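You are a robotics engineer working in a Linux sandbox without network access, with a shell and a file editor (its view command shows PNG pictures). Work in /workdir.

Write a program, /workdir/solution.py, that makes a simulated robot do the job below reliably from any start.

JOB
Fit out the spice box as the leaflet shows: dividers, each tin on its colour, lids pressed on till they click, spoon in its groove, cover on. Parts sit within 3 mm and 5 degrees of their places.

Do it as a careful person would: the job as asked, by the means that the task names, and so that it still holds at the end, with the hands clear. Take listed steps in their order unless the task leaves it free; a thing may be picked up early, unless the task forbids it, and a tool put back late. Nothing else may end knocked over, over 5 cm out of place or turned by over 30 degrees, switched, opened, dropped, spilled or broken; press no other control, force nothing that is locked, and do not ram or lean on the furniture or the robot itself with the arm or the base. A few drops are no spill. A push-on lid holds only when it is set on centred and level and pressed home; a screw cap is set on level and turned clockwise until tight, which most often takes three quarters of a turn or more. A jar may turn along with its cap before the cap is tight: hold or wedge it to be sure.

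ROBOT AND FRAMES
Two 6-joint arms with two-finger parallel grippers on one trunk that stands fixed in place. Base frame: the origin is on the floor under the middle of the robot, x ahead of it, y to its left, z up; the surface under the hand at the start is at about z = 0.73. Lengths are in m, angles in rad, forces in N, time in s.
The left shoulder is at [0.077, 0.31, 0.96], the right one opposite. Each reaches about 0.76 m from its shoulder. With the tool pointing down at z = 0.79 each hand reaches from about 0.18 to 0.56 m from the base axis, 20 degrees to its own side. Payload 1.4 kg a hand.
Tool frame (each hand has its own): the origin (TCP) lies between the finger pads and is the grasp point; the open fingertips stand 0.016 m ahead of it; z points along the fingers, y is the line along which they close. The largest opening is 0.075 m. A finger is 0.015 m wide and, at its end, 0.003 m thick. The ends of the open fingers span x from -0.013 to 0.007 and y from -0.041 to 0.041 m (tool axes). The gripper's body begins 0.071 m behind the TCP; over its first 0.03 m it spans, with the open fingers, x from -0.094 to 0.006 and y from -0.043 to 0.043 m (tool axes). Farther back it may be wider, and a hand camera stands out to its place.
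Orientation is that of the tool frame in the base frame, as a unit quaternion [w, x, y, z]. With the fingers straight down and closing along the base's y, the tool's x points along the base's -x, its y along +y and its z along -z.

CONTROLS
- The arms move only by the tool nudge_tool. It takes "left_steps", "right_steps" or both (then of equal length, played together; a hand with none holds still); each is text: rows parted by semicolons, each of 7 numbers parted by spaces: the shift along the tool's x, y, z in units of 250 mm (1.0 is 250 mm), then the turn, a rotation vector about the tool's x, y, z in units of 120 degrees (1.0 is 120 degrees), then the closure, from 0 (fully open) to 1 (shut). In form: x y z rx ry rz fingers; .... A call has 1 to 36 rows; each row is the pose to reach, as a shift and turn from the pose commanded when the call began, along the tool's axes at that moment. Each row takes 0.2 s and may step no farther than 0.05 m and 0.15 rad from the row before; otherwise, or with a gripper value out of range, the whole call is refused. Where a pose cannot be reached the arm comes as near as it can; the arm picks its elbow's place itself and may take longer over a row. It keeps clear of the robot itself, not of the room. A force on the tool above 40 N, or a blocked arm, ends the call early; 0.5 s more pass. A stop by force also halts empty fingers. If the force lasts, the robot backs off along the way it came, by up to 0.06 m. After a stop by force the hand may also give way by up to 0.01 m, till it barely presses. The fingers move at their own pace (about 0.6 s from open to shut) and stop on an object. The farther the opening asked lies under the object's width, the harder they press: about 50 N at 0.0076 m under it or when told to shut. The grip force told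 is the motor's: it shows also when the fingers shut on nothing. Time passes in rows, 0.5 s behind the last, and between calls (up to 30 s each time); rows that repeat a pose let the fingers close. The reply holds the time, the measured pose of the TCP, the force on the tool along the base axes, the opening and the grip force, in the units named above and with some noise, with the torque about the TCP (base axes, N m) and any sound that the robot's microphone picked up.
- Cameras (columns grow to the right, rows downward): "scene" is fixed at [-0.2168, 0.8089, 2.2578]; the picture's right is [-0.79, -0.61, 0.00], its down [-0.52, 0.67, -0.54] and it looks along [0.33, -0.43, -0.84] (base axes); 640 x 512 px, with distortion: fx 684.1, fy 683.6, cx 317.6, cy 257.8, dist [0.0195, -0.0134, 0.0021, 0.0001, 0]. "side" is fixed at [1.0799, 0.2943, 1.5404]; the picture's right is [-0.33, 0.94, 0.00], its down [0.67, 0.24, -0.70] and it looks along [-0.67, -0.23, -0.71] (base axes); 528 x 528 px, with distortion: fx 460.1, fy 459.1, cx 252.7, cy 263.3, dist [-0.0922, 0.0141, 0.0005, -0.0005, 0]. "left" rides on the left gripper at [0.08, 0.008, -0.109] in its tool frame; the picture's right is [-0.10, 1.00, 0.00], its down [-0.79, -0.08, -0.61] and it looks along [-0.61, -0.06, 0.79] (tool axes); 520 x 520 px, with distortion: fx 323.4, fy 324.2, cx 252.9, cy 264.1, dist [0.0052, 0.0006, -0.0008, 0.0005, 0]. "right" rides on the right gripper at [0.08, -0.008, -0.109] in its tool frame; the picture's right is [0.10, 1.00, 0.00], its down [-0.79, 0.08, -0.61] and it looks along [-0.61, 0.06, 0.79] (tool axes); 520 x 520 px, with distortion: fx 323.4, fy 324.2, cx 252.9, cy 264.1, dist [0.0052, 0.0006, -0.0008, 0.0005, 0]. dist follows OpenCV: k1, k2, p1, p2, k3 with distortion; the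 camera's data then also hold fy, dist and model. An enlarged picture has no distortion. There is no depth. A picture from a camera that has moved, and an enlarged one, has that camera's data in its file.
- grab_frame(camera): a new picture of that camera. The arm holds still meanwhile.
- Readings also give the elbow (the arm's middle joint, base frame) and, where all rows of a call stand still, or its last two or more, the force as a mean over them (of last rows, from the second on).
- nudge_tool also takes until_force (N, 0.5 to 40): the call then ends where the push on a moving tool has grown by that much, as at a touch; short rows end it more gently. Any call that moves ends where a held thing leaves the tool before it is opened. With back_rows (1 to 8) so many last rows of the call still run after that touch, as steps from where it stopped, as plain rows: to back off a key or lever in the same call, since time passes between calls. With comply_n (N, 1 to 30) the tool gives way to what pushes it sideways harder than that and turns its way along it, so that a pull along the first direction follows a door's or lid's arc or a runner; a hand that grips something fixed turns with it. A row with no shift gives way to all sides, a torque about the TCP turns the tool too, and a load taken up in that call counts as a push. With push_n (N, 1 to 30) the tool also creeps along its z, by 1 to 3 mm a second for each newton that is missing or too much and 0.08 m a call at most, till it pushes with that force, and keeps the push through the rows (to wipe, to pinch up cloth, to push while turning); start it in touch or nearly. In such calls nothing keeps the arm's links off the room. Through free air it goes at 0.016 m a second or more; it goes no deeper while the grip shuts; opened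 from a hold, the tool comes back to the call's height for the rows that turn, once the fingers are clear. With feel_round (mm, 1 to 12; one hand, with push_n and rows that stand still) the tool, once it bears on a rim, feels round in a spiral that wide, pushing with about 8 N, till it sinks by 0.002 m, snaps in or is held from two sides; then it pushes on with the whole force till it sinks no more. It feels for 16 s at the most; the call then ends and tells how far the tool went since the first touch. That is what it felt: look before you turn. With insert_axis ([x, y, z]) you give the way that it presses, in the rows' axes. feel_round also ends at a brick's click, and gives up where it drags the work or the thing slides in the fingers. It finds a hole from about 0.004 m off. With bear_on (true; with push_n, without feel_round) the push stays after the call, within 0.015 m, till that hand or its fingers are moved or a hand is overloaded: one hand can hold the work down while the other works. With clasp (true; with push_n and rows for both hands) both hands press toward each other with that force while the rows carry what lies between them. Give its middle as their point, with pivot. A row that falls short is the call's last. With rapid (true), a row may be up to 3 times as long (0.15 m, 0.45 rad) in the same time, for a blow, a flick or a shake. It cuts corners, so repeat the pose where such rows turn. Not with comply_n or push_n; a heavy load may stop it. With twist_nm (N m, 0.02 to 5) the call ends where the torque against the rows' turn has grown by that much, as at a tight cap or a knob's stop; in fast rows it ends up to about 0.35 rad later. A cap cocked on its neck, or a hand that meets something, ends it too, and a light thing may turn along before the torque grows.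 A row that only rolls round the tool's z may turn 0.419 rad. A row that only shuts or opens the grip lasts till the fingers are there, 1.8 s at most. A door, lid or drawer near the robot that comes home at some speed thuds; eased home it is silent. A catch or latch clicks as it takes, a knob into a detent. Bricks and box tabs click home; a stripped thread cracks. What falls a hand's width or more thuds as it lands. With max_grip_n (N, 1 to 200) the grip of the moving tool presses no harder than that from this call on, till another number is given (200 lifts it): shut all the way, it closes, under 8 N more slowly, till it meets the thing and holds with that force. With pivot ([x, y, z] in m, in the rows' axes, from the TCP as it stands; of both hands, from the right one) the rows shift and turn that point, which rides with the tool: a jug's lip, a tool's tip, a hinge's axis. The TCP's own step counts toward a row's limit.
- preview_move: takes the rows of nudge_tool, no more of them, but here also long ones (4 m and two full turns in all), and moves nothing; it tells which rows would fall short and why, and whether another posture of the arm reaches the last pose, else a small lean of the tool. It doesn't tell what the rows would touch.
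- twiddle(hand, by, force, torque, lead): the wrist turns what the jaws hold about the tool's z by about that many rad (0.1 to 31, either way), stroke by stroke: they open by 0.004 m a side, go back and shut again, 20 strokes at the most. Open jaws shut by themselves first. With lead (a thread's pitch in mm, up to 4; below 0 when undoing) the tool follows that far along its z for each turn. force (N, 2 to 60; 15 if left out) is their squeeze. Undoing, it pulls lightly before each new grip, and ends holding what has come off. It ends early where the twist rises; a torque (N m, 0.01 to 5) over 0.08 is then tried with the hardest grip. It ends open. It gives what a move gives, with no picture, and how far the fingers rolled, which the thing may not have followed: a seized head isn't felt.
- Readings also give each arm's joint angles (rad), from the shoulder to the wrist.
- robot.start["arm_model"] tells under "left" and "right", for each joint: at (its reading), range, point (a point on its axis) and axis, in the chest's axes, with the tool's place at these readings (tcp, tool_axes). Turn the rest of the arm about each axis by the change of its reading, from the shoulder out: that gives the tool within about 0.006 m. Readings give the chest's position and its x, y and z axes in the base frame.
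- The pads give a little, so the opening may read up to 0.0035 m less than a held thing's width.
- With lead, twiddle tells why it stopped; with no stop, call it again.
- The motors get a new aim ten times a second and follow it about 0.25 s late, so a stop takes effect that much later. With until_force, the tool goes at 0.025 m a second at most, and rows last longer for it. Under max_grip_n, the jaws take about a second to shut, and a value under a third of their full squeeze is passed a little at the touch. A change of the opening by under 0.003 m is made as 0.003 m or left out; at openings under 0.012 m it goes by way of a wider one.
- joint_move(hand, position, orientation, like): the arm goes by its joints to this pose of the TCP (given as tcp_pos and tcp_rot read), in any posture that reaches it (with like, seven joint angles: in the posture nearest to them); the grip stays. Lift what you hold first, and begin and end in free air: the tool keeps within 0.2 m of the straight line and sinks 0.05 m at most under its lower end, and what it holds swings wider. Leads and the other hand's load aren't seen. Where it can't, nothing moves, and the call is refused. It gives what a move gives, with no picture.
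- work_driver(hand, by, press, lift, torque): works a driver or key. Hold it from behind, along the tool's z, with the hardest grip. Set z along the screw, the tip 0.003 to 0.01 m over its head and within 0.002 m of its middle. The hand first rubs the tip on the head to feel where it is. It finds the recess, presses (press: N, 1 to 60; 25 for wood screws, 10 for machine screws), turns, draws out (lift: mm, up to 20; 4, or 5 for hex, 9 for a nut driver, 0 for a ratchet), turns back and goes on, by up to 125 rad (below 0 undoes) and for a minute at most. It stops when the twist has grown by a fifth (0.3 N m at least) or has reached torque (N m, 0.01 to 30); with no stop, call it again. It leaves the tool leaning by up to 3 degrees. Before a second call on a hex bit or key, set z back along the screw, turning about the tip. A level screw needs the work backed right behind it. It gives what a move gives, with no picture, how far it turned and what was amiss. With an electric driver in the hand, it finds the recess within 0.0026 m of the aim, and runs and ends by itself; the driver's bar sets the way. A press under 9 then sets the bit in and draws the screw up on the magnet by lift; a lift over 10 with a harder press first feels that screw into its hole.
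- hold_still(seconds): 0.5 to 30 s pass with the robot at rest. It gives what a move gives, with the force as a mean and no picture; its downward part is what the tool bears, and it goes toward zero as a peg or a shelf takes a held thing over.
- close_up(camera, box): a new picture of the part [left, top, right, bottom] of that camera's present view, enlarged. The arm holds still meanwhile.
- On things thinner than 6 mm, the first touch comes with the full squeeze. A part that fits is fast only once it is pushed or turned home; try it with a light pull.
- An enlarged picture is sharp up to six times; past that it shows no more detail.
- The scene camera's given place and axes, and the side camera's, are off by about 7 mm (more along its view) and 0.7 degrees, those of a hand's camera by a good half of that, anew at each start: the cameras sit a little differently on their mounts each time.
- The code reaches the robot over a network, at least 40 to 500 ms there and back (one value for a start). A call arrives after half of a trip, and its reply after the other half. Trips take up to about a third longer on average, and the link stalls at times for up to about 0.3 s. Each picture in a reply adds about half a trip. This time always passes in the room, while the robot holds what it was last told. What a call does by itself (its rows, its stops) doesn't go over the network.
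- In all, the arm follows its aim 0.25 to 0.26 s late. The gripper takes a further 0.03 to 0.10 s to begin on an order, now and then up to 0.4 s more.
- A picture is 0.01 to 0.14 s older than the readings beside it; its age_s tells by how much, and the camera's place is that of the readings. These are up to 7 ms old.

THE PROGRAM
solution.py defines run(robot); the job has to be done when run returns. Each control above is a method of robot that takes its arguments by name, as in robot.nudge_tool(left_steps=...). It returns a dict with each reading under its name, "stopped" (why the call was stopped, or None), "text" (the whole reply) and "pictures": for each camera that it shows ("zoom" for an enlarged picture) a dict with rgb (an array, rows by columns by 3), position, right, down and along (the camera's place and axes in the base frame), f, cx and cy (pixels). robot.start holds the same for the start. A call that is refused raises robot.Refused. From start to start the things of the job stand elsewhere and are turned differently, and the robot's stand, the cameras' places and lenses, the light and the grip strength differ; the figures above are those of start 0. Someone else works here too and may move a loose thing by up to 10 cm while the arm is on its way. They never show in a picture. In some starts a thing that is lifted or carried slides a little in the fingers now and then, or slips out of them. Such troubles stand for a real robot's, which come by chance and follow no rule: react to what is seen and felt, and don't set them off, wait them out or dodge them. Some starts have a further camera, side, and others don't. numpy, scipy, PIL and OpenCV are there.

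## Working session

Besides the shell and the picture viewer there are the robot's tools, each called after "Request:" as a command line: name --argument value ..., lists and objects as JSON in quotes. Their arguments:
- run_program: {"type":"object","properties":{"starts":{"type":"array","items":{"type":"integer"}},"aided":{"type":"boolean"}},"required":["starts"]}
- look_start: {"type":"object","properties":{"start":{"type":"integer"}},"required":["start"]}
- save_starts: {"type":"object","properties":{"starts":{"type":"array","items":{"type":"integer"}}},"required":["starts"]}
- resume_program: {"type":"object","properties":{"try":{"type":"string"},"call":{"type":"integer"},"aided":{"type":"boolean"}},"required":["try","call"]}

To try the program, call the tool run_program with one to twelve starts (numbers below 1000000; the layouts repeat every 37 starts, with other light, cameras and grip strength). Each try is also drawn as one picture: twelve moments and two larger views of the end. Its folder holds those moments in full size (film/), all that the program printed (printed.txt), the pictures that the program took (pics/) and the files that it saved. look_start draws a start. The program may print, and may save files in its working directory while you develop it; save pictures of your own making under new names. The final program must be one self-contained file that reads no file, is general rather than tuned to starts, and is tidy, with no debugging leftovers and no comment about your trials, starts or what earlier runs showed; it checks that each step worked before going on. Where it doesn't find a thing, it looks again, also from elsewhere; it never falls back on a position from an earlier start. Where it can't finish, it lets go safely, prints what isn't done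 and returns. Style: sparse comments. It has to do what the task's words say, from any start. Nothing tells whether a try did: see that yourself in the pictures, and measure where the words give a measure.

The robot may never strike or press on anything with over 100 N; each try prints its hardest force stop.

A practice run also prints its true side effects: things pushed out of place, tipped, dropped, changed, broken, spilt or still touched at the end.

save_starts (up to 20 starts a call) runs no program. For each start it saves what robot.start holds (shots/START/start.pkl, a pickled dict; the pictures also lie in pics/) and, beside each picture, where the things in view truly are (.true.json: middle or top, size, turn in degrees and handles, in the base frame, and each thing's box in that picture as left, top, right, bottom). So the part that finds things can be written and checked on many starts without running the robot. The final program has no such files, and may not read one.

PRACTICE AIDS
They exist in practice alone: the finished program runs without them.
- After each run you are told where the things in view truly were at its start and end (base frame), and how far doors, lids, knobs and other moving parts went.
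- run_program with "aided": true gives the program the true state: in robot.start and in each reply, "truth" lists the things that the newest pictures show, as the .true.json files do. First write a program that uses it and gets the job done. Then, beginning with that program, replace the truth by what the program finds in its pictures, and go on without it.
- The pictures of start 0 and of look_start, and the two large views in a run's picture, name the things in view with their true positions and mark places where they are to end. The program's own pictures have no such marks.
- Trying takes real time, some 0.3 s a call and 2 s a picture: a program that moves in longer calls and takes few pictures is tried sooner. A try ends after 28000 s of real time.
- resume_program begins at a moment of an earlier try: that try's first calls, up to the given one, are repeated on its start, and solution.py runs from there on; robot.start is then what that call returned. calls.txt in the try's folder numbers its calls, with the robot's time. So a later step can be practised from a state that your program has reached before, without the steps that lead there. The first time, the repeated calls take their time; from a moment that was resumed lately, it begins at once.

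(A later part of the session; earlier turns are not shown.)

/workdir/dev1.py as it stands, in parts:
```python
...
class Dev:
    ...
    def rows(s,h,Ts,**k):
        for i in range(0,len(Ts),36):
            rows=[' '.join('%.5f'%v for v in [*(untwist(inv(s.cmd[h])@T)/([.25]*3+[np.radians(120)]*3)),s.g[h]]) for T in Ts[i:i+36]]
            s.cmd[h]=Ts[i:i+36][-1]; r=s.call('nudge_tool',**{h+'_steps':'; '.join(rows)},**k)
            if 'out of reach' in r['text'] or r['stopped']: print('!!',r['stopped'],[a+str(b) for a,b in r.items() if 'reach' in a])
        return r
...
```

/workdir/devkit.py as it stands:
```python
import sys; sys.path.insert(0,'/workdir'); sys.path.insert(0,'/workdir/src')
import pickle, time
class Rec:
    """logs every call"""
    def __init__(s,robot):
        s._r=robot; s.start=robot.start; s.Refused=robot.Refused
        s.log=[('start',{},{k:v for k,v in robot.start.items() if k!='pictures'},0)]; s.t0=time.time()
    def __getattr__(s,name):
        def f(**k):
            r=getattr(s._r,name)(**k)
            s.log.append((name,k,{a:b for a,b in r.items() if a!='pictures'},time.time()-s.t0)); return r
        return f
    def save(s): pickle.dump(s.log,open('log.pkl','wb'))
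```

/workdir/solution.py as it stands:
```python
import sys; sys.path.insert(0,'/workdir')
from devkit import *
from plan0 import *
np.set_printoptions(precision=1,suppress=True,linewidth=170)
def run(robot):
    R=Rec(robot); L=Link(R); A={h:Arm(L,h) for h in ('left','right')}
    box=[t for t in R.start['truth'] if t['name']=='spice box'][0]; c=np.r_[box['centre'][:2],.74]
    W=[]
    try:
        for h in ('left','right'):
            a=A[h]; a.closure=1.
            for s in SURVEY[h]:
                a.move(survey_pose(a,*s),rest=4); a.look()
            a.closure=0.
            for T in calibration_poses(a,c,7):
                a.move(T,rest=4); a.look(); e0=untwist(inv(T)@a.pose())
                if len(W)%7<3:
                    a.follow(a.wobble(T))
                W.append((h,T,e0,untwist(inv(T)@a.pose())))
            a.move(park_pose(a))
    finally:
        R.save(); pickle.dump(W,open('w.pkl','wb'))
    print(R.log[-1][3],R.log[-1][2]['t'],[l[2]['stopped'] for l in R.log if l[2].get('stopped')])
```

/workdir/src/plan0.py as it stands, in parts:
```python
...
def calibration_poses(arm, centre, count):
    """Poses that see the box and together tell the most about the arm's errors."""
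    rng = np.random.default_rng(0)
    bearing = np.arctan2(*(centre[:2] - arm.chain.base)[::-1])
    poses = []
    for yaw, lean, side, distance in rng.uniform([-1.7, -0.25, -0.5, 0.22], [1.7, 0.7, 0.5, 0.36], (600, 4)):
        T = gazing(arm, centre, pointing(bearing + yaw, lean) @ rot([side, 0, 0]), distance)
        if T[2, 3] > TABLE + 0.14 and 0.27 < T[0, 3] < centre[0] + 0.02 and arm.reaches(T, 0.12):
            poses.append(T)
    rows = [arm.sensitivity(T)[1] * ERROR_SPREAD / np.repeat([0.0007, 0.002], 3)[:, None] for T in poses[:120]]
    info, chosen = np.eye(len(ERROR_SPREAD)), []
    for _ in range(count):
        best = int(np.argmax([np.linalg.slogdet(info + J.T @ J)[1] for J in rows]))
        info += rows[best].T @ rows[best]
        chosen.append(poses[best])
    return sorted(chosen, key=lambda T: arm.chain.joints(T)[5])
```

View /workdir/tmp/b.jpg

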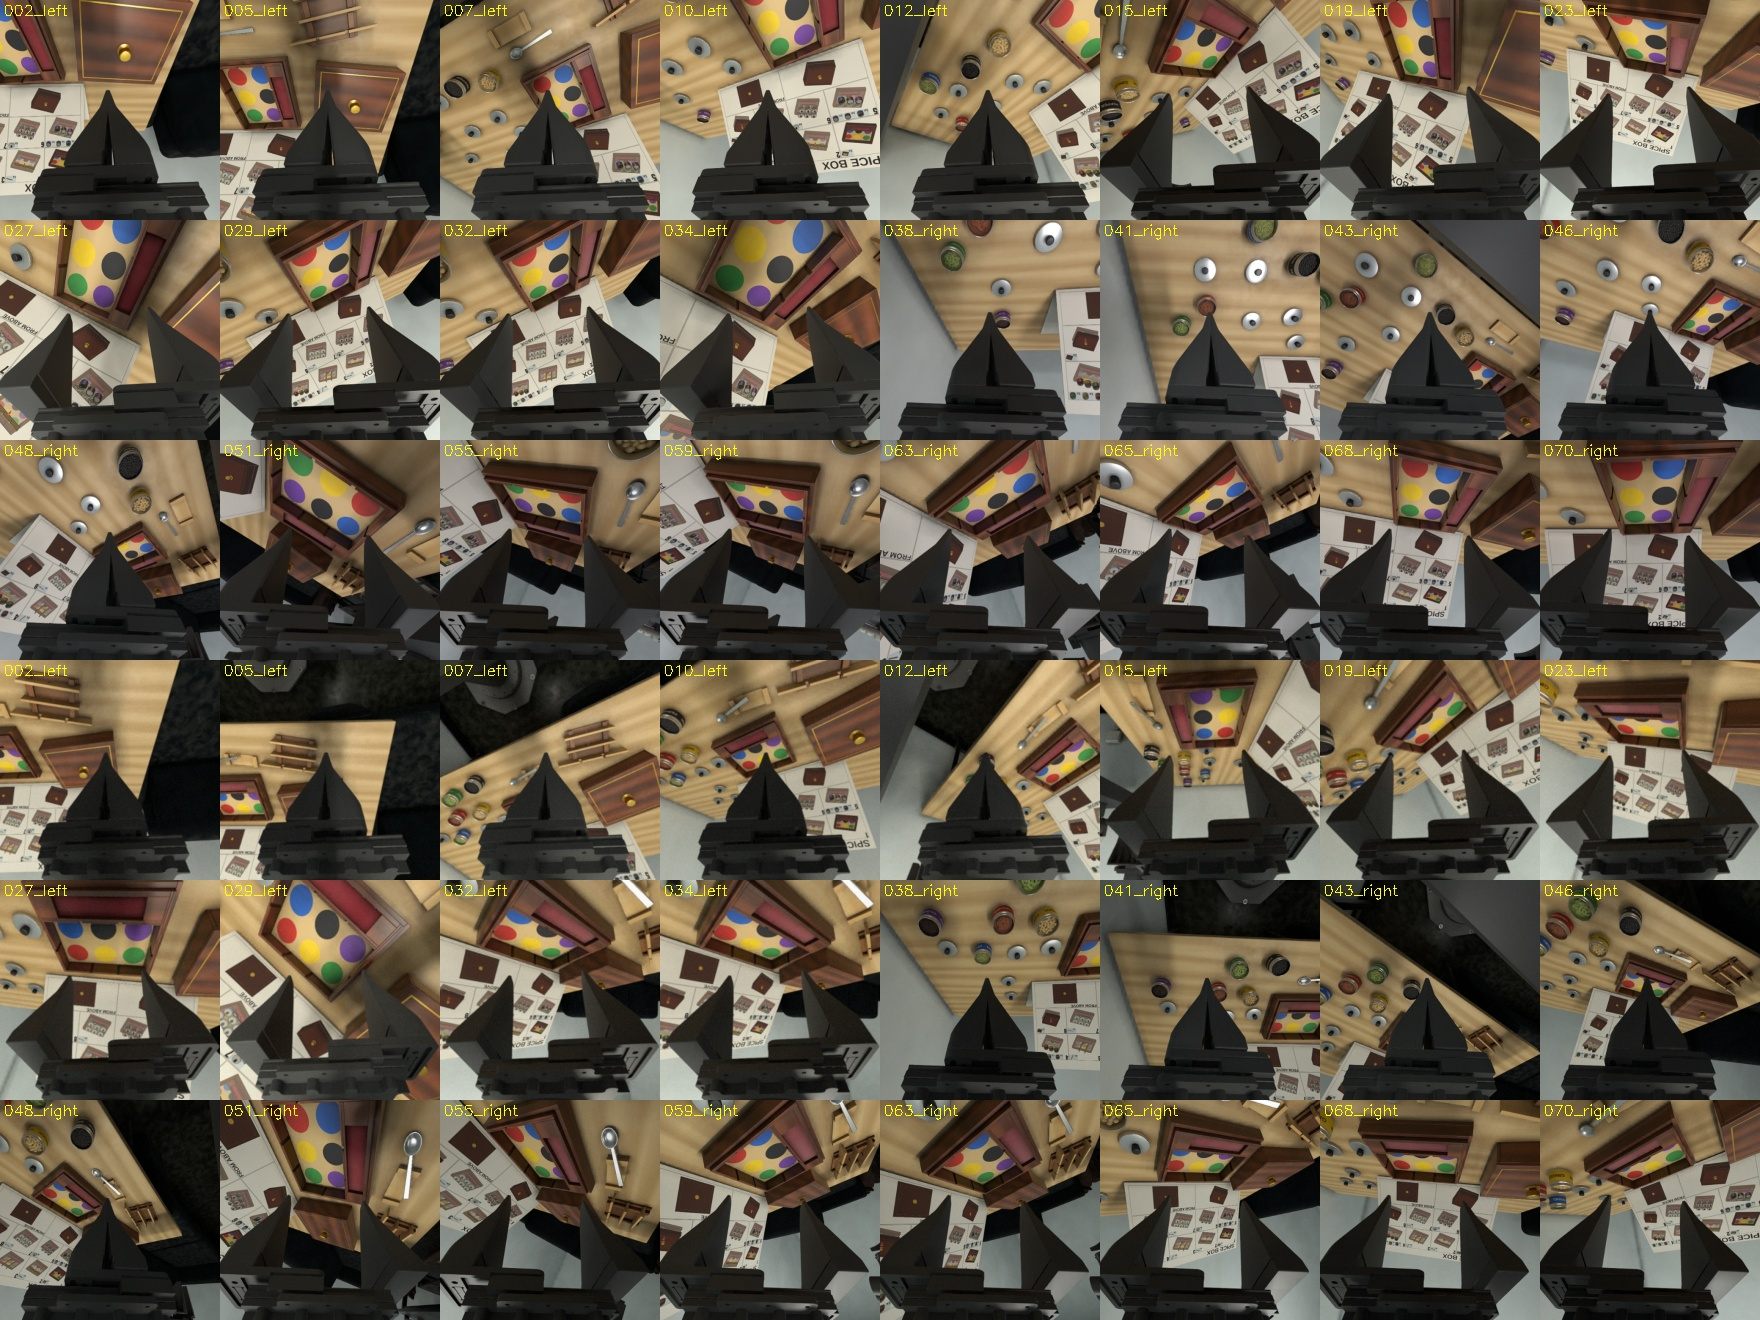

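```bash
cd /workdir; python - <<'E'
from dv import *
np.set_printoptions(precision=1)
for r in ('011_start31','011_start11'):
    L=pickle.load(open(f'runs/{r}/log.pkl','rb'))
    if '31' in r:
        for a,b in zip(L[:14],L[1:]): print(b[0],round(b[3]-a[3],2),b[2].get('t'),end=' | ')
        print(L[3][2]['text'][:900]); print(L[3][2].keys(),L[4][2].keys(),L[4][2]['text'][:300])
    for h,T,e0,e1 in pickle.load(open(f'runs/{r}/w.pkl','rb')):
        R=T[:3,:3]; print(h,R@e0[:3]*1e3,R@e0[3:]*57.3,'->',R@e1[:3]*1e3,R@e1[3:]*57.3)
E
```

```text
nudge_tool 1.2 3.3 | grab_frame 0.72 None | nudge_tool 0.83 5.8 | grab_frame 1.13 None | nudge_tool 1.06 8.8 | grab_frame 0.68 None | nudge_tool 0.98 11.5 | grab_frame 0.99 None | nudge_tool 0.97 14.5 | grab_frame 0.61 None | nudge_tool 1.23 17.7 | grab_frame 1.0 None | nudge_tool 1.58 21.6 | nudge_tool 1.7 26.0 | t: 5.8
left_tcp_pos: [0.3103, 0.3763, 0.9712]
left_tcp_rot: [-0.071, -0.046, 0.996, -0.006]
left_wrist_force: [-4.0, -0.8, -1.8]
left_mean force: [-4.09, -0.6, -1.37]
left_moment: [-0.01, -0.02, -0.04]
left_opening: 0.0
left_grip_force: 38.6
left_joint angles: [-0.257, 0.253, 0.0, 1.607, 1.421, 1.588, -0.162]
left_elbow: [0.1429, 0.322, 1.216]
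right_tcp_pos: [0.3579, -0.1683, 0.9568]
right_tcp_rot: [0.003, -0.005, 1.0, 0.004]
right_wrist_force: [-0.5, -0.6, 0.5]
right_mean force: [0.0, 0.33, -0.28]
right_moment: [0.02, 0.0, -0.01]
right_opening: 0.075
right_grip_force: 0.1
right_joint angles: [0.367, 0.358, 0.0, 1.492, 1.283, 1.566, 0.356]
right_elbow: [0.1652, -0.2601, 1.207]
left joints allow a turn about the tool's z of: [1.92, -2.269]
chest position: [0.0001, -0.0001, 0.96]
chest axes: [[1.0, 0.0, 0.0], [0.0, 1.0, 0.0], [0.0, 0.0, 1.0]]
dict_keys(['stopped', 'text', 't', 'left_tcp_pos', 'left_tcp_rot', 'left_wrist_force', 'left_mean force', 'left_moment', 'left_opening', 'left_grip_force', 'left_joint angles', 'left_elbow', 'right_tcp_pos', 'right_tcp_rot', 'right_wrist_force', 'right_mean force', 'right_moment', 'right_opening', 'right_grip_force', 'right_joint angles', 'right_elbow', "left joints allow a turn about the tool's z of", 'chest position', 'chest axes', 'truth']) dict_keys(['stopped', 'text', 'taken', 'truth']) taken
left [-1.4 -0.4  0.7] [0.4 0.4 0.3] -> [-0.7  0.7 -0.3] [-0.   0.   0.1]
left [ 0.5  1.3 -1.2] [ 0.5 -0.4 -0.8] -> [-0.1 -0.3 -0.6] [-0.2 -0.   0. ]
left [-0.9 -1.7 -0. ] [-0.3  0.2 -0.4] -> [-0.6  0.5 -0.5] [-0.2  0.3  0.2]
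left [-0.3 -0.3 -0.2] [ 0.4 -0.5 -0.6] -> [-0.3 -0.3 -0.2] [ 0.4 -0.5 -0.6]
left [-1.1 -0.4 -0.8] [-0.   0.6 -0.4] -> [-1.1 -0.4 -0.8] [-0.   0.6 -0.4]
left [-1.2 -0.3 -0.9] [-0.   0.6 -0.4] -> [-1.2 -0.3 -0.9] [-0.   0.6 -0.4]
left [ 1.2 -0.2  0.9] [-0.  -0.4 -0.5] -> [ 1.2 -0.2  0.9] [-0.  -0.4 -0.5]
right [-0.3 -2.7  1.3] [-0.2  0.1 -1. ] -> [ 0.1 -0.6 -1.5] [ 0.   0.2 -0.1]
right [-1.3 -0.9 -3.5] [-0.8  0.4  0.8] -> [ 0.4  0.1 -0.9] [-0.2 -0.1  0.1]
right [ 0.4  0.1 -0.9] [-0.2  0.1  0.1] -> [-0.1 -1.1 -2.8] [-0.3 -0.   0.1]
right [ 3.2 -0.3  0.4] [ 0.  -1.1  0.2] -> [ 3.2 -0.3  0.4] [ 0.  -1.1  0.2]
right [-1.5 -0.2 -1.6] [-0.6  0.5  0.7] -> [-1.5 -0.2 -1.6] [-0.6  0.5  0.7]
right [0.3 2.4 0.7] [0.4 0.2 0.9] -> [0.3 2.4 0.7] [0.4 0.2 0.9]
right [-2.3 -0.8  1.2] [-0.3  0.5  0.8] -> [-2.3 -0.8  1.2] [-0.3  0.5  0.8]
left [1.1 1.2 0.7] [ 0.4 -0.4  0.6] -> [-0.9 -0.  -1.1] [ 0.   0.1 -0.1]
left [-2.5 -0.1 -0.4] [ 0.   0.3 -0.8] -> [ 0.3  0.1 -0.1] [-0.1 -0.  -0. ]
left [-1.  3. -0.] [ 0.8  0.3 -0.1] -> [0.6 0.5 1.2] [ 0.1 -0.3  0.1]
left [ 0.9 -1.3  1.7] [-0.5 -0.5 -0.7] -> [ 0.9 -1.3  1.7] [-0.5 -0.5 -0.7]
left [1.2 1.5 0.6] [ 0.6 -0.8 -0.5] -> [1.2 1.5 0.6] [ 0.6 -0.8 -0.5]
left [-0.5 -1.5  1.1] [-0.7  0.2 -0.3] -> [-0.5 -1.5  1.1] [-0.7  0.2 -0.3]
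left [-0.4 -1.5  1.1] [-0.8  0.  -0.4] -> [-0.4 -1.5  1.1] [-0.8  0.  -0.4]
right [-2.9 -2.8  1.3] [-0.3  0.4 -0.7] -> [-0.3  1.  -0.3] [ 0.1 -0.   0.1]
right [-2.   0.5 -4. ] [-0.8  0.7  0.8] -> [-1.9 -0.6 -2.1] [-0.5  0.3  0.3]
right [ 1.4 -0.4  1.1] [-0.6 -0.9  0.1] -> [-0.9 -0.2 -2.1] [-0.3  0.4  0.1]
right [-0.8 -0.1 -2. ] [-0.3  0.3  0.1] -> [-0.8 -0.1 -2. ] [-0.3  0.3  0.1]
right [-1.7  0.6 -1.8] [-0.2  0.6  0.9] -> [-1.7  0.6 -1.8] [-0.2  0.6  0.9]
right [-2.5  1.4 -1.3] [0.2 0.4 0.9] -> [-2.5  1.4 -1.3] [0.2 0.4 0.9]
right [-2.4 -0.1 -4.2] [-0.5  0.8  0.5] -> [-2.4 -0.1 -4.2] [-0.5  0.8  0.5]
```

```bash
cd /workdir; python - <<'E'
s=open('src/plan0.py').read()
s=s.replace("""rng.uniform([-1.7, -0.25, -0.5, 0.22], [1.7, 0.7, 0.5, 0.36], (600, 4))""","""rng.uniform([-1.7, -0.25, -0.5, 0.25], [1.7, 0.55, 0.5, 0.36], (1500, 4))""")
s=s.replace("""        if T[2, 3] > TABLE + 0.14 and""","""        steep = (T @ arm.mount)[2, 3] - centre[2] > 0.72 * distance
        if steep and T[2, 3] > TABLE + 0.14 and""")
s=s.replace("""        info += rows[best].T @ rows[best]
        chosen.append(poses[best])""","""        J = rows.pop(best)
        info += J.T @ J
        chosen.append(poses.pop(best))""")
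open('src/plan0.py','w').write(s)
s=open('solution.py').read()
s=s.replace("c,7)","c,6)").replace("len(W)%7<3","len(W)%6<1").replace("rest=4","rest=3")
open('solution.py','w').write(s)
E
```

```text
(no output)
```

Request:
run_program --starts '[0,1,3,8,12,13,18,20,21,23]' --aided true

```text
start 0: the program ran to its end; ended at 87 s after 48 calls; force stops 0; side effects: none; picture: runs/012_start0/film.png
truly, at the start (base frame, m): spice box middle [0.515, 0.132, 0.749], turned -97.0 degrees; long divider middle [0.387, 0.411, 0.749], turned -75.0 degrees; short divider middle [0.355, 0.402, 0.749], turned -75.0 degrees; short divider middle [0.322, 0.393, 0.749], turned -75.0 degrees; cardamom tin middle [0.441, -0.033, 0.751], turned -157.0 degrees; ginger tin middle [0.277, -0.081, 0.751], turned -19.0 degrees; cinnamon tin middle [0.477, -0.176, 0.751], turned -102.0 degrees; cloves tin middle [0.352, -0.193, 0.751], turned 137.0 degrees; pepper tin middle [0.421, -0.284, 0.751], turned -115.0 degrees; fennel tin middle [0.362, -0.037, 0.751], turned 23.0 degrees; steel spice spoon middle [0.339, 0.245, 0.733], turned 124.0 degrees; spice box cover middle [0.528, 0.37, 0.768], turned -88.0 degrees; tin lid middle [0.555, -0.028, 0.742], turned 154.0 degrees; tin lid middle [0.39, -0.114, 0.742], turned -167.0 degrees; tin lid middle [0.335, -0.327, 0.742], turned -169.0 degrees; tin lid middle [0.687, -0.237, 0.742], turned -78.0 degrees
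truly, at the end (base frame, m): spice box middle [0.515, 0.132, 0.749], turned -97.0 degrees; long divider middle [0.387, 0.411, 0.749], turned -75.0 degrees; short divider middle [0.355, 0.402, 0.749], turned -75.0 degrees; short divider middle [0.322, 0.393, 0.749], turned -75.0 degrees; cardamom tin middle [0.441, -0.033, 0.751], turned -157.0 degrees; ginger tin middle [0.277, -0.081, 0.751], turned -19.0 degrees; cinnamon tin middle [0.477, -0.176, 0.751], turned -102.0 degrees; cloves tin middle [0.352, -0.193, 0.751], turned 137.0 degrees; pepper tin middle [0.421, -0.284, 0.751], turned -115.0 degrees; fennel tin middle [0.362, -0.037, 0.751], turned 23.0 degrees; steel spice spoon middle [0.339, 0.245, 0.733], turned 124.0 degrees; spice box cover middle [0.528, 0.37, 0.768], turned -88.0 degrees; tin lid middle [0.555, -0.028, 0.742], turned 154.0 degrees; tin lid middle [0.39, -0.114, 0.742], turned -167.0 degrees; tin lid middle [0.335, -0.327, 0.742], turned -169.0 degrees; tin lid middle [0.687, -0.237, 0.742], turned -78.0 degrees
76.39893651008606 87.3 []

start 1: the program ran to its end; ended at 74 s after 48 calls; force stops 0; side effects: none; picture: runs/012_start1/film.png
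truly, at the start (base frame, m): spice box middle [0.448, 0.074, 0.749], turned -177.0 degrees; long divider middle [0.336, 0.344, 0.749], turned -87.0 degrees; short divider middle [0.302, 0.342, 0.749], turned -87.0 degrees; short divider middle [0.268, 0.34, 0.749], turned -87.0 degrees; cardamom tin middle [0.376, -0.207, 0.751], turned -11.0 degrees; ginger tin middle [0.472, -0.19, 0.751], turned 28.0 degrees; cinnamon tin middle [0.281, -0.232, 0.751], turned -40.0 degrees; cloves tin middle [0.364, -0.342, 0.751], turned -94.0 degrees; pepper tin middle [0.29, -0.15, 0.751], turned -70.0 degrees; fennel tin middle [0.368, -0.069, 0.751], turned -44.0 degrees; steel spice spoon middle [0.293, 0.036, 0.744], turned -90.0 degrees; spice box cover middle [0.465, 0.409, 0.768], turned -92.0 degrees; tin lid middle [0.462, -0.07, 0.742], turned -87.0 degrees; tin lid middle [0.266, -0.371, 0.742], turned -5.0 degrees; tin lid middle [0.457, -0.362, 0.742], turned -34.0 degrees; tin lid middle [0.534, -0.099, 0.742], turned -85.0 degrees
truly, at the end (base frame, m): spice box middle [0.448, 0.074, 0.749], turned -177.0 degrees; long divider middle [0.336, 0.344, 0.749], turned -87.0 degrees; short divider middle [0.302, 0.342, 0.749], turned -87.0 degrees; short divider middle [0.268, 0.34, 0.749], turned -87.0 degrees; cardamom tin middle [0.376, -0.207, 0.751], turned -11.0 degrees; ginger tin middle [0.472, -0.19, 0.751], turned 28.0 degrees; cinnamon tin middle [0.281, -0.232, 0.751], turned -40.0 degrees; cloves tin middle [0.364, -0.342, 0.751], turned -94.0 degrees; pepper tin middle [0.29, -0.15, 0.751], turned -70.0 degrees; fennel tin middle [0.368, -0.069, 0.751], turned -44.0 degrees; steel spice spoon middle [0.293, 0.036, 0.744], turned -90.0 degrees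; spice box cover middle [0.465, 0.409, 0.768], turned -92.0 degrees; tin lid middle [0.462, -0.07, 0.742], turned -87.0 degrees; tin lid middle [0.266, -0.371, 0.742], turned -5.0 degrees; tin lid middle [0.457, -0.362, 0.742], turned -34.0 degrees; tin lid middle [0.534, -0.099, 0.742], turned -85.0 degrees
66.3060290813446 74.1 []

start 3: the program ran to its end; ended at 76 s after 48 calls; force stops 0; side effects: none; picture: runs/012_start3/film.png
truly, at the start (base frame, m): spice box middle [0.477, 0.09, 0.749], turned -90.0 degrees; long divider middle [0.389, 0.352, 0.749], turned -81.0 degrees; short divider middle [0.356, 0.347, 0.749], turned -81.0 degrees; short divider middle [0.322, 0.342, 0.749], turned -81.0 degrees; cardamom tin middle [0.448, -0.384, 0.751], turned -5.0 degrees; ginger tin middle [0.326, -0.01, 0.751], turned -125.0 degrees; cinnamon tin middle [0.435, -0.19, 0.751], turned 177.0 degrees; cloves tin middle [0.312, -0.254, 0.751], turned -123.0 degrees; pepper tin middle [0.381, -0.107, 0.751], turned -37.0 degrees; fennel tin middle [0.463, -0.259, 0.751], turned 92.0 degrees; steel spice spoon middle [0.486, -0.057, 0.733], turned 163.0 degrees; spice box cover middle [0.551, 0.431, 0.768], turned -178.0 degrees; tin lid middle [0.338, -0.38, 0.742], turned -9.0 degrees; tin lid middle [0.54, -0.2, 0.742], turned -116.0 degrees; tin lid middle [0.532, -0.352, 0.742], turned -12.0 degrees; tin lid middle [0.599, -0.091, 0.742], turned -86.0 degrees
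truly, at the end (base frame, m): spice box middle [0.477, 0.09, 0.749], turned -90.0 degrees; long divider middle [0.389, 0.352, 0.749], turned -81.0 degrees; short divider middle [0.356, 0.347, 0.749], turned -81.0 degrees; short divider middle [0.322, 0.342, 0.749], turned -81.0 degrees; cardamom tin middle [0.448, -0.384, 0.751], turned -5.0 degrees; ginger tin middle [0.326, -0.01, 0.751], turned -125.0 degrees; cinnamon tin middle [0.435, -0.19, 0.751], turned 177.0 degrees; cloves tin middle [0.312, -0.254, 0.751], turned -123.0 degrees; pepper tin middle [0.381, -0.107, 0.751], turned -37.0 degrees; fennel tin middle [0.463, -0.259, 0.751], turned 92.0 degrees; steel spice spoon middle [0.486, -0.057, 0.733], turned 163.0 degrees; spice box cover middle [0.551, 0.431, 0.768], turned -178.0 degrees; tin lid middle [0.338, -0.38, 0.742], turned -9.0 degrees; tin lid middle [0.54, -0.2, 0.742], turned -116.0 degrees; tin lid middle [0.532, -0.352, 0.742], turned -12.0 degrees; tin lid middle [0.599, -0.091, 0.742], turned -86.0 degrees
74.49274802207947 76.1 []

start 8: the program ran to its end; ended at 73 s after 48 calls; force stops 0; side effects: none; picture: runs/012_start8/film.png
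truly, at the start (base frame, m): spice box middle [0.571, 0.105, 0.749], turned -88.0 degrees; long divider middle [0.462, 0.37, 0.749], turned -90.0 degrees; short divider middle [0.428, 0.371, 0.749], turned -90.0 degrees; short divider middle [0.394, 0.371, 0.749], turned -90.0 degrees; cardamom tin middle [0.385, -0.329, 0.751], turned -69.0 degrees; ginger tin middle [0.342, -0.25, 0.751], turned -82.0 degrees; cinnamon tin middle [0.672, -0.352, 0.751], turned 140.0 degrees; cloves tin middle [0.58, -0.33, 0.751], turned 118.0 degrees; pepper tin middle [0.406, -0.169, 0.751], turned -166.0 degrees; fennel tin middle [0.736, -0.208, 0.751], turned 28.0 degrees; steel spice spoon middle [0.397, 0.163, 0.74], turned -84.0 degrees; spice box cover middle [0.617, 0.421, 0.768], turned -172.0 degrees; tin lid middle [0.554, -0.089, 0.742], turned -77.0 degrees; tin lid middle [0.521, -0.19, 0.742], turned 25.0 degrees; tin lid middle [0.49, -0.279, 0.742], turned -78.0 degrees; tin lid middle [0.631, -0.114, 0.742], turned -96.0 degrees
truly, at the end (base frame, m): spice box middle [0.571, 0.105, 0.749], turned -88.0 degrees; long divider middle [0.462, 0.37, 0.749], turned -90.0 degrees; short divider middle [0.428, 0.371, 0.749], turned -90.0 degrees; short divider middle [0.394, 0.371, 0.749], turned -90.0 degrees; cardamom tin middle [0.385, -0.329, 0.751], turned -69.0 degrees; ginger tin middle [0.342, -0.25, 0.751], turned -82.0 degrees; cinnamon tin middle [0.672, -0.352, 0.751], turned 140.0 degrees; cloves tin middle [0.58, -0.33, 0.751], turned 118.0 degrees; pepper tin middle [0.406, -0.169, 0.751], turned -166.0 degrees; fennel tin middle [0.736, -0.208, 0.751], turned 28.0 degrees; steel spice spoon middle [0.397, 0.163, 0.74], turned -84.0 degrees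; spice box cover middle [0.617, 0.421, 0.768], turned -172.0 degrees; tin lid middle [0.554, -0.089, 0.742], turned -77.0 degrees; tin lid middle [0.521, -0.19, 0.742], turned 25.0 degrees; tin lid middle [0.49, -0.279, 0.742], turned -78.0 degrees; tin lid middle [0.631, -0.114, 0.742], turned -96.0 degrees
67.41433691978455 72.7 []

start 12: the program ran to its end; ended at 83 s after 48 calls; force stops 0; side effects: none; picture: runs/012_start12/film.png
truly, at the start (base frame, m): spice box middle [0.423, 0.184, 0.749], turned -173.0 degrees; long divider middle [0.32, 0.418, 0.749], turned -99.0 degrees; short divider middle [0.286, 0.423, 0.749], turned -99.0 degrees; short divider middle [0.252, 0.428, 0.749], turned -99.0 degrees; cardamom tin middle [0.29, -0.125, 0.751], turned -85.0 degrees; ginger tin middle [0.312, 0.032, 0.751], turned 149.0 degrees; cinnamon tin middle [0.213, -0.226, 0.751], turned 172.0 degrees; cloves tin middle [0.309, -0.205, 0.751], turned 27.0 degrees; pepper tin middle [0.477, -0.04, 0.751], turned -110.0 degrees; fennel tin middle [0.363, -0.343, 0.751], turned 114.0 degrees; steel spice spoon middle [0.204, 0.093, 0.733], turned -72.0 degrees; spice box cover middle [0.482, 0.477, 0.768], turned -8.0 degrees; tin lid middle [0.312, -0.053, 0.742], turned -88.0 degrees; tin lid middle [0.43, -0.122, 0.742], turned -102.0 degrees; tin lid middle [0.471, -0.237, 0.742], turned 115.0 degrees; tin lid middle [0.563, -0.142, 0.742], turned -73.0 degrees
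truly, at the end (base frame, m): spice box middle [0.423, 0.184, 0.749], turned -173.0 degrees; long divider middle [0.32, 0.418, 0.749], turned -99.0 degrees; short divider middle [0.286, 0.423, 0.749], turned -99.0 degrees; short divider middle [0.252, 0.428, 0.749], turned -99.0 degrees; cardamom tin middle [0.29, -0.125, 0.751], turned -85.0 degrees; ginger tin middle [0.312, 0.032, 0.751], turned 149.0 degrees; cinnamon tin middle [0.213, -0.226, 0.751], turned 172.0 degrees; cloves tin middle [0.309, -0.205, 0.751], turned 27.0 degrees; pepper tin middle [0.477, -0.04, 0.751], turned -110.0 degrees; fennel tin middle [0.363, -0.343, 0.751], turned 114.0 degrees; steel spice spoon middle [0.204, 0.093, 0.733], turned -72.0 degrees; spice box cover middle [0.482, 0.477, 0.768], turned -8.0 degrees; tin lid middle [0.312, -0.053, 0.742], turned -88.0 degrees; tin lid middle [0.43, -0.122, 0.742], turned -102.0 degrees; tin lid middle [0.471, -0.237, 0.742], turned 115.0 degrees; tin lid middle [0.563, -0.142, 0.742], turned -73.0 degrees
64.54621601104736 82.8 []

start 13: the program ran to its end; ended at 82 s after 48 calls; force stops 0; side effects: none; picture: runs/012_start13/film.png
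truly, at the start (base frame, m): spice box middle [0.491, 0.13, 0.749], turned 160.0 degrees; long divider middle [0.373, 0.416, 0.749], turned -79.0 degrees; short divider middle [0.34, 0.409, 0.749], turned -79.0 degrees; short divider middle [0.307, 0.402, 0.749], turned -79.0 degrees; cardamom tin middle [0.626, -0.052, 0.751], turned 149.0 degrees; ginger tin middle [0.322, 0.032, 0.751], turned -10.0 degrees; cinnamon tin middle [0.42, -0.123, 0.751], turned 116.0 degrees; cloves tin middle [0.466, -0.28, 0.751], turned 3.0 degrees; pepper tin middle [0.329, -0.061, 0.751], turned -143.0 degrees; fennel tin middle [0.421, -0.036, 0.751], turned -45.0 degrees; steel spice spoon middle [0.322, 0.247, 0.739], turned 110.0 degrees; spice box cover middle [0.527, 0.379, 0.768], turned 0.0 degrees; tin lid middle [0.512, -0.036, 0.742], turned 2.0 degrees; tin lid middle [0.661, -0.288, 0.742], turned -150.0 degrees; tin lid middle [0.479, -0.203, 0.742], turned -96.0 degrees; tin lid middle [0.761, -0.068, 0.742], turned 150.0 degrees
truly, at the end (base frame, m): spice box middle [0.491, 0.13, 0.749], turned 160.0 degrees; long divider middle [0.373, 0.416, 0.749], turned -79.0 degrees; short divider middle [0.34, 0.409, 0.749], turned -79.0 degrees; short divider middle [0.307, 0.402, 0.749], turned -79.0 degrees; cardamom tin middle [0.626, -0.052, 0.751], turned 149.0 degrees; ginger tin middle [0.322, 0.032, 0.751], turned -10.0 degrees; cinnamon tin middle [0.42, -0.123, 0.751], turned 116.0 degrees; cloves tin middle [0.466, -0.28, 0.751], turned 3.0 degrees; pepper tin middle [0.329, -0.061, 0.751], turned -143.0 degrees; fennel tin middle [0.421, -0.036, 0.751], turned -45.0 degrees; steel spice spoon middle [0.322, 0.247, 0.739], turned 110.0 degrees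; spice box cover middle [0.527, 0.379, 0.768], turned 0.0 degrees; tin lid middle [0.512, -0.036, 0.742], turned 2.0 degrees; tin lid middle [0.661, -0.288, 0.742], turned -150.0 degrees; tin lid middle [0.479, -0.203, 0.742], turned -96.0 degrees; tin lid middle [0.761, -0.068, 0.742], turned 150.0 degrees
76.64333891868591 81.6 []

start 18: the program ran to its end; ended at 86 s after 48 calls; force stops 0; side effects: none; picture: runs/012_start18/film.png
truly, at the start (base frame, m): spice box middle [0.558, 0.104, 0.749], turned -7.0 degrees; long divider middle [0.437, 0.368, 0.749], turned -82.0 degrees; short divider middle [0.403, 0.363, 0.749], turned -82.0 degrees; short divider middle [0.37, 0.358, 0.749], turned -82.0 degrees; cardamom tin middle [0.482, -0.186, 0.751], turned -145.0 degrees; ginger tin middle [0.349, -0.06, 0.751], turned -154.0 degrees; cinnamon tin middle [0.35, -0.367, 0.751], turned -166.0 degrees; cloves tin middle [0.754, -0.285, 0.751], turned -26.0 degrees; pepper tin middle [0.387, -0.197, 0.751], turned 170.0 degrees; fennel tin middle [0.428, -0.282, 0.751], turned 25.0 degrees; steel spice spoon middle [0.379, 0.191, 0.733], turned 57.0 degrees; spice box cover middle [0.606, 0.411, 0.768], turned 1.0 degrees; tin lid middle [0.564, -0.055, 0.742], turned 166.0 degrees; tin lid middle [0.646, -0.284, 0.742], turned 75.0 degrees; tin lid middle [0.564, -0.354, 0.742], turned 16.0 degrees; tin lid middle [0.469, -0.042, 0.742], turned 161.0 degrees
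truly, at the end (base frame, m): spice box middle [0.558, 0.104, 0.749], turned -7.0 degrees; long divider middle [0.437, 0.368, 0.749], turned -82.0 degrees; short divider middle [0.403, 0.363, 0.749], turned -82.0 degrees; short divider middle [0.37, 0.358, 0.749], turned -82.0 degrees; cardamom tin middle [0.482, -0.186, 0.751], turned -145.0 degrees; ginger tin middle [0.349, -0.06, 0.751], turned -154.0 degrees; cinnamon tin middle [0.35, -0.367, 0.751], turned -166.0 degrees; cloves tin middle [0.754, -0.285, 0.751], turned -26.0 degrees; pepper tin middle [0.387, -0.197, 0.751], turned 170.0 degrees; fennel tin middle [0.428, -0.282, 0.751], turned 25.0 degrees; steel spice spoon middle [0.379, 0.191, 0.733], turned 57.0 degrees; spice box cover middle [0.606, 0.411, 0.768], turned 1.0 degrees; tin lid middle [0.564, -0.055, 0.742], turned 166.0 degrees; tin lid middle [0.646, -0.284, 0.742], turned 75.0 degrees; tin lid middle [0.564, -0.354, 0.742], turned 16.0 degrees; tin lid middle [0.469, -0.042, 0.742], turned 161.0 degrees
80.12590265274048 85.4 []

start 20: the program ran to its end; ended at 76 s after 48 calls; force stops 0; side effects: none; picture: runs/012_start20/film.png
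truly, at the start (base frame, m): spice box middle [0.506, 0.155, 0.749], turned -91.0 degrees; long divider middle [0.391, 0.382, 0.749], turned -93.0 degrees; short divider middle [0.357, 0.384, 0.749], turned -93.0 degrees; short divider middle [0.323, 0.385, 0.749], turned -93.0 degrees; cardamom tin middle [0.318, -0.088, 0.751], turned -104.0 degrees; ginger tin middle [0.317, -0.001, 0.751], turned -17.0 degrees; cinnamon tin middle [0.452, -0.295, 0.751], turned -97.0 degrees; cloves tin middle [0.433, -0.007, 0.751], turned 99.0 degrees; pepper tin middle [0.335, -0.19, 0.751], turned 141.0 degrees; fennel tin middle [0.582, -0.208, 0.751], turned -174.0 degrees; steel spice spoon middle [0.279, 0.247, 0.739], turned 26.0 degrees; spice box cover middle [0.532, 0.443, 0.768], turned -97.0 degrees; tin lid middle [0.462, -0.217, 0.742], turned -44.0 degrees; tin lid middle [0.712, -0.168, 0.742], turned 162.0 degrees; tin lid middle [0.437, -0.084, 0.742], turned -93.0 degrees; tin lid middle [0.532, -0.022, 0.742], turned 114.0 degrees
truly, at the end (base frame, m): spice box middle [0.506, 0.155, 0.749], turned -91.0 degrees; long divider middle [0.391, 0.382, 0.749], turned -93.0 degrees; short divider middle [0.357, 0.384, 0.749], turned -93.0 degrees; short divider middle [0.323, 0.385, 0.749], turned -93.0 degrees; cardamom tin middle [0.318, -0.088, 0.751], turned -104.0 degrees; ginger tin middle [0.317, -0.001, 0.751], turned -17.0 degrees; cinnamon tin middle [0.452, -0.295, 0.751], turned -97.0 degrees; cloves tin middle [0.433, -0.007, 0.751], turned 99.0 degrees; pepper tin middle [0.335, -0.19, 0.751], turned 141.0 degrees; fennel tin middle [0.582, -0.208, 0.751], turned -174.0 degrees; steel spice spoon middle [0.279, 0.247, 0.739], turned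 26.0 degrees; spice box cover middle [0.532, 0.443, 0.768], turned -97.0 degrees; tin lid middle [0.462, -0.217, 0.742], turned -44.0 degrees; tin lid middle [0.712, -0.168, 0.742], turned 162.0 degrees; tin lid middle [0.437, -0.084, 0.742], turned -93.0 degrees; tin lid middle [0.532, -0.022, 0.742], turned 114.0 degrees
60.123610973358154 76.1 []

start 21: the program ran to its end; ended at 76 s after 48 calls; force stops 0; side effects: none; picture: runs/012_start21/film.png
truly, at the start (base frame, m): spice box middle [0.387, 0.134, 0.749], turned -147.0 degrees; long divider middle [0.296, 0.368, 0.749], turned -71.0 degrees; short divider middle [0.264, 0.357, 0.749], turned -71.0 degrees; short divider middle [0.232, 0.345, 0.749], turned -71.0 degrees; cardamom tin middle [0.576, -0.128, 0.751], turned 27.0 degrees; ginger tin middle [0.289, -0.287, 0.751], turned -28.0 degrees; cinnamon tin middle [0.21, -0.099, 0.751], turned -126.0 degrees; cloves tin middle [0.469, -0.275, 0.751], turned -110.0 degrees; pepper tin middle [0.368, -0.335, 0.751], turned -112.0 degrees; fennel tin middle [0.197, 0.03, 0.751], turned -59.0 degrees; steel spice spoon middle [0.213, 0.185, 0.744], turned -92.0 degrees; spice box cover middle [0.463, 0.481, 0.768], turned -13.0 degrees; tin lid middle [0.31, -0.088, 0.742], turned -92.0 degrees; tin lid middle [0.41, -0.192, 0.742], turned -168.0 degrees; tin lid middle [0.207, -0.32, 0.742], turned 179.0 degrees; tin lid middle [0.392, -0.085, 0.742], turned 172.0 degrees
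truly, at the end (base frame, m): spice box middle [0.387, 0.134, 0.749], turned -147.0 degrees; long divider middle [0.296, 0.368, 0.749], turned -71.0 degrees; short divider middle [0.264, 0.357, 0.749], turned -71.0 degrees; short divider middle [0.232, 0.345, 0.749], turned -71.0 degrees; cardamom tin middle [0.576, -0.128, 0.751], turned 27.0 degrees; ginger tin middle [0.289, -0.287, 0.751], turned -28.0 degrees; cinnamon tin middle [0.21, -0.099, 0.751], turned -126.0 degrees; cloves tin middle [0.469, -0.275, 0.751], turned -110.0 degrees; pepper tin middle [0.368, -0.335, 0.751], turned -112.0 degrees; fennel tin middle [0.197, 0.03, 0.751], turned -59.0 degrees; steel spice spoon middle [0.213, 0.185, 0.744], turned -92.0 degrees; spice box cover middle [0.463, 0.481, 0.768], turned -13.0 degrees; tin lid middle [0.31, -0.088, 0.742], turned -92.0 degrees; tin lid middle [0.41, -0.192, 0.742], turned -168.0 degrees; tin lid middle [0.207, -0.32, 0.742], turned 179.0 degrees; tin lid middle [0.392, -0.085, 0.742], turned 172.0 degrees
75.7808666229248 75.8 []

start 23: the program ran to its end; ended at 76 s after 48 calls; force stops 0; side effects: none; picture: runs/012_start23/film.png
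truly, at the start (base frame, m): spice box middle [0.498, 0.08, 0.749], turned 88.0 degrees; long divider middle [0.434, 0.36, 0.749], turned -88.0 degrees; short divider middle [0.4, 0.359, 0.749], turned -88.0 degrees; short divider middle [0.366, 0.357, 0.749], turned -88.0 degrees; cardamom tin middle [0.351, -0.349, 0.751], turned -56.0 degrees; ginger tin middle [0.439, -0.205, 0.751], turned -7.0 degrees; cinnamon tin middle [0.368, -0.236, 0.751], turned 7.0 degrees; cloves tin middle [0.524, -0.265, 0.751], turned 50.0 degrees; pepper tin middle [0.493, -0.341, 0.751], turned 10.0 degrees; fennel tin middle [0.438, -0.083, 0.751], turned -87.0 degrees; steel spice spoon middle [0.362, -0.061, 0.733], turned -84.0 degrees; spice box cover middle [0.565, 0.368, 0.768], turned 89.0 degrees; tin lid middle [0.571, -0.071, 0.742], turned 18.0 degrees; tin lid middle [0.658, 0.043, 0.742], turned 86.0 degrees; tin lid middle [0.791, -0.277, 0.742], turned 33.0 degrees; tin lid middle [0.669, -0.027, 0.742], turned 91.0 degrees
truly, at the end (base frame, m): spice box middle [0.498, 0.08, 0.749], turned 88.0 degrees; long divider middle [0.434, 0.36, 0.749], turned -88.0 degrees; short divider middle [0.4, 0.359, 0.749], turned -88.0 degrees; short divider middle [0.366, 0.357, 0.749], turned -88.0 degrees; cardamom tin middle [0.351, -0.349, 0.751], turned -56.0 degrees; ginger tin middle [0.439, -0.205, 0.751], turned -7.0 degrees; cinnamon tin middle [0.368, -0.236, 0.751], turned 7.0 degrees; cloves tin middle [0.524, -0.265, 0.751], turned 50.0 degrees; pepper tin middle [0.493, -0.341, 0.751], turned 10.0 degrees; fennel tin middle [0.438, -0.083, 0.751], turned -87.0 degrees; steel spice spoon middle [0.362, -0.061, 0.733], turned -84.0 degrees; spice box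 cover middle [0.565, 0.368, 0.768], turned 89.0 degrees; tin lid middle [0.571, -0.071, 0.742], turned 18.0 degrees; tin lid middle [0.658, 0.043, 0.742], turned 86.0 degrees; tin lid middle [0.791, -0.277, 0.742], turned 33.0 degrees; tin lid middle [0.669, -0.027, 0.742], turned 91.0 degrees
78.98471760749817 75.6 []
```

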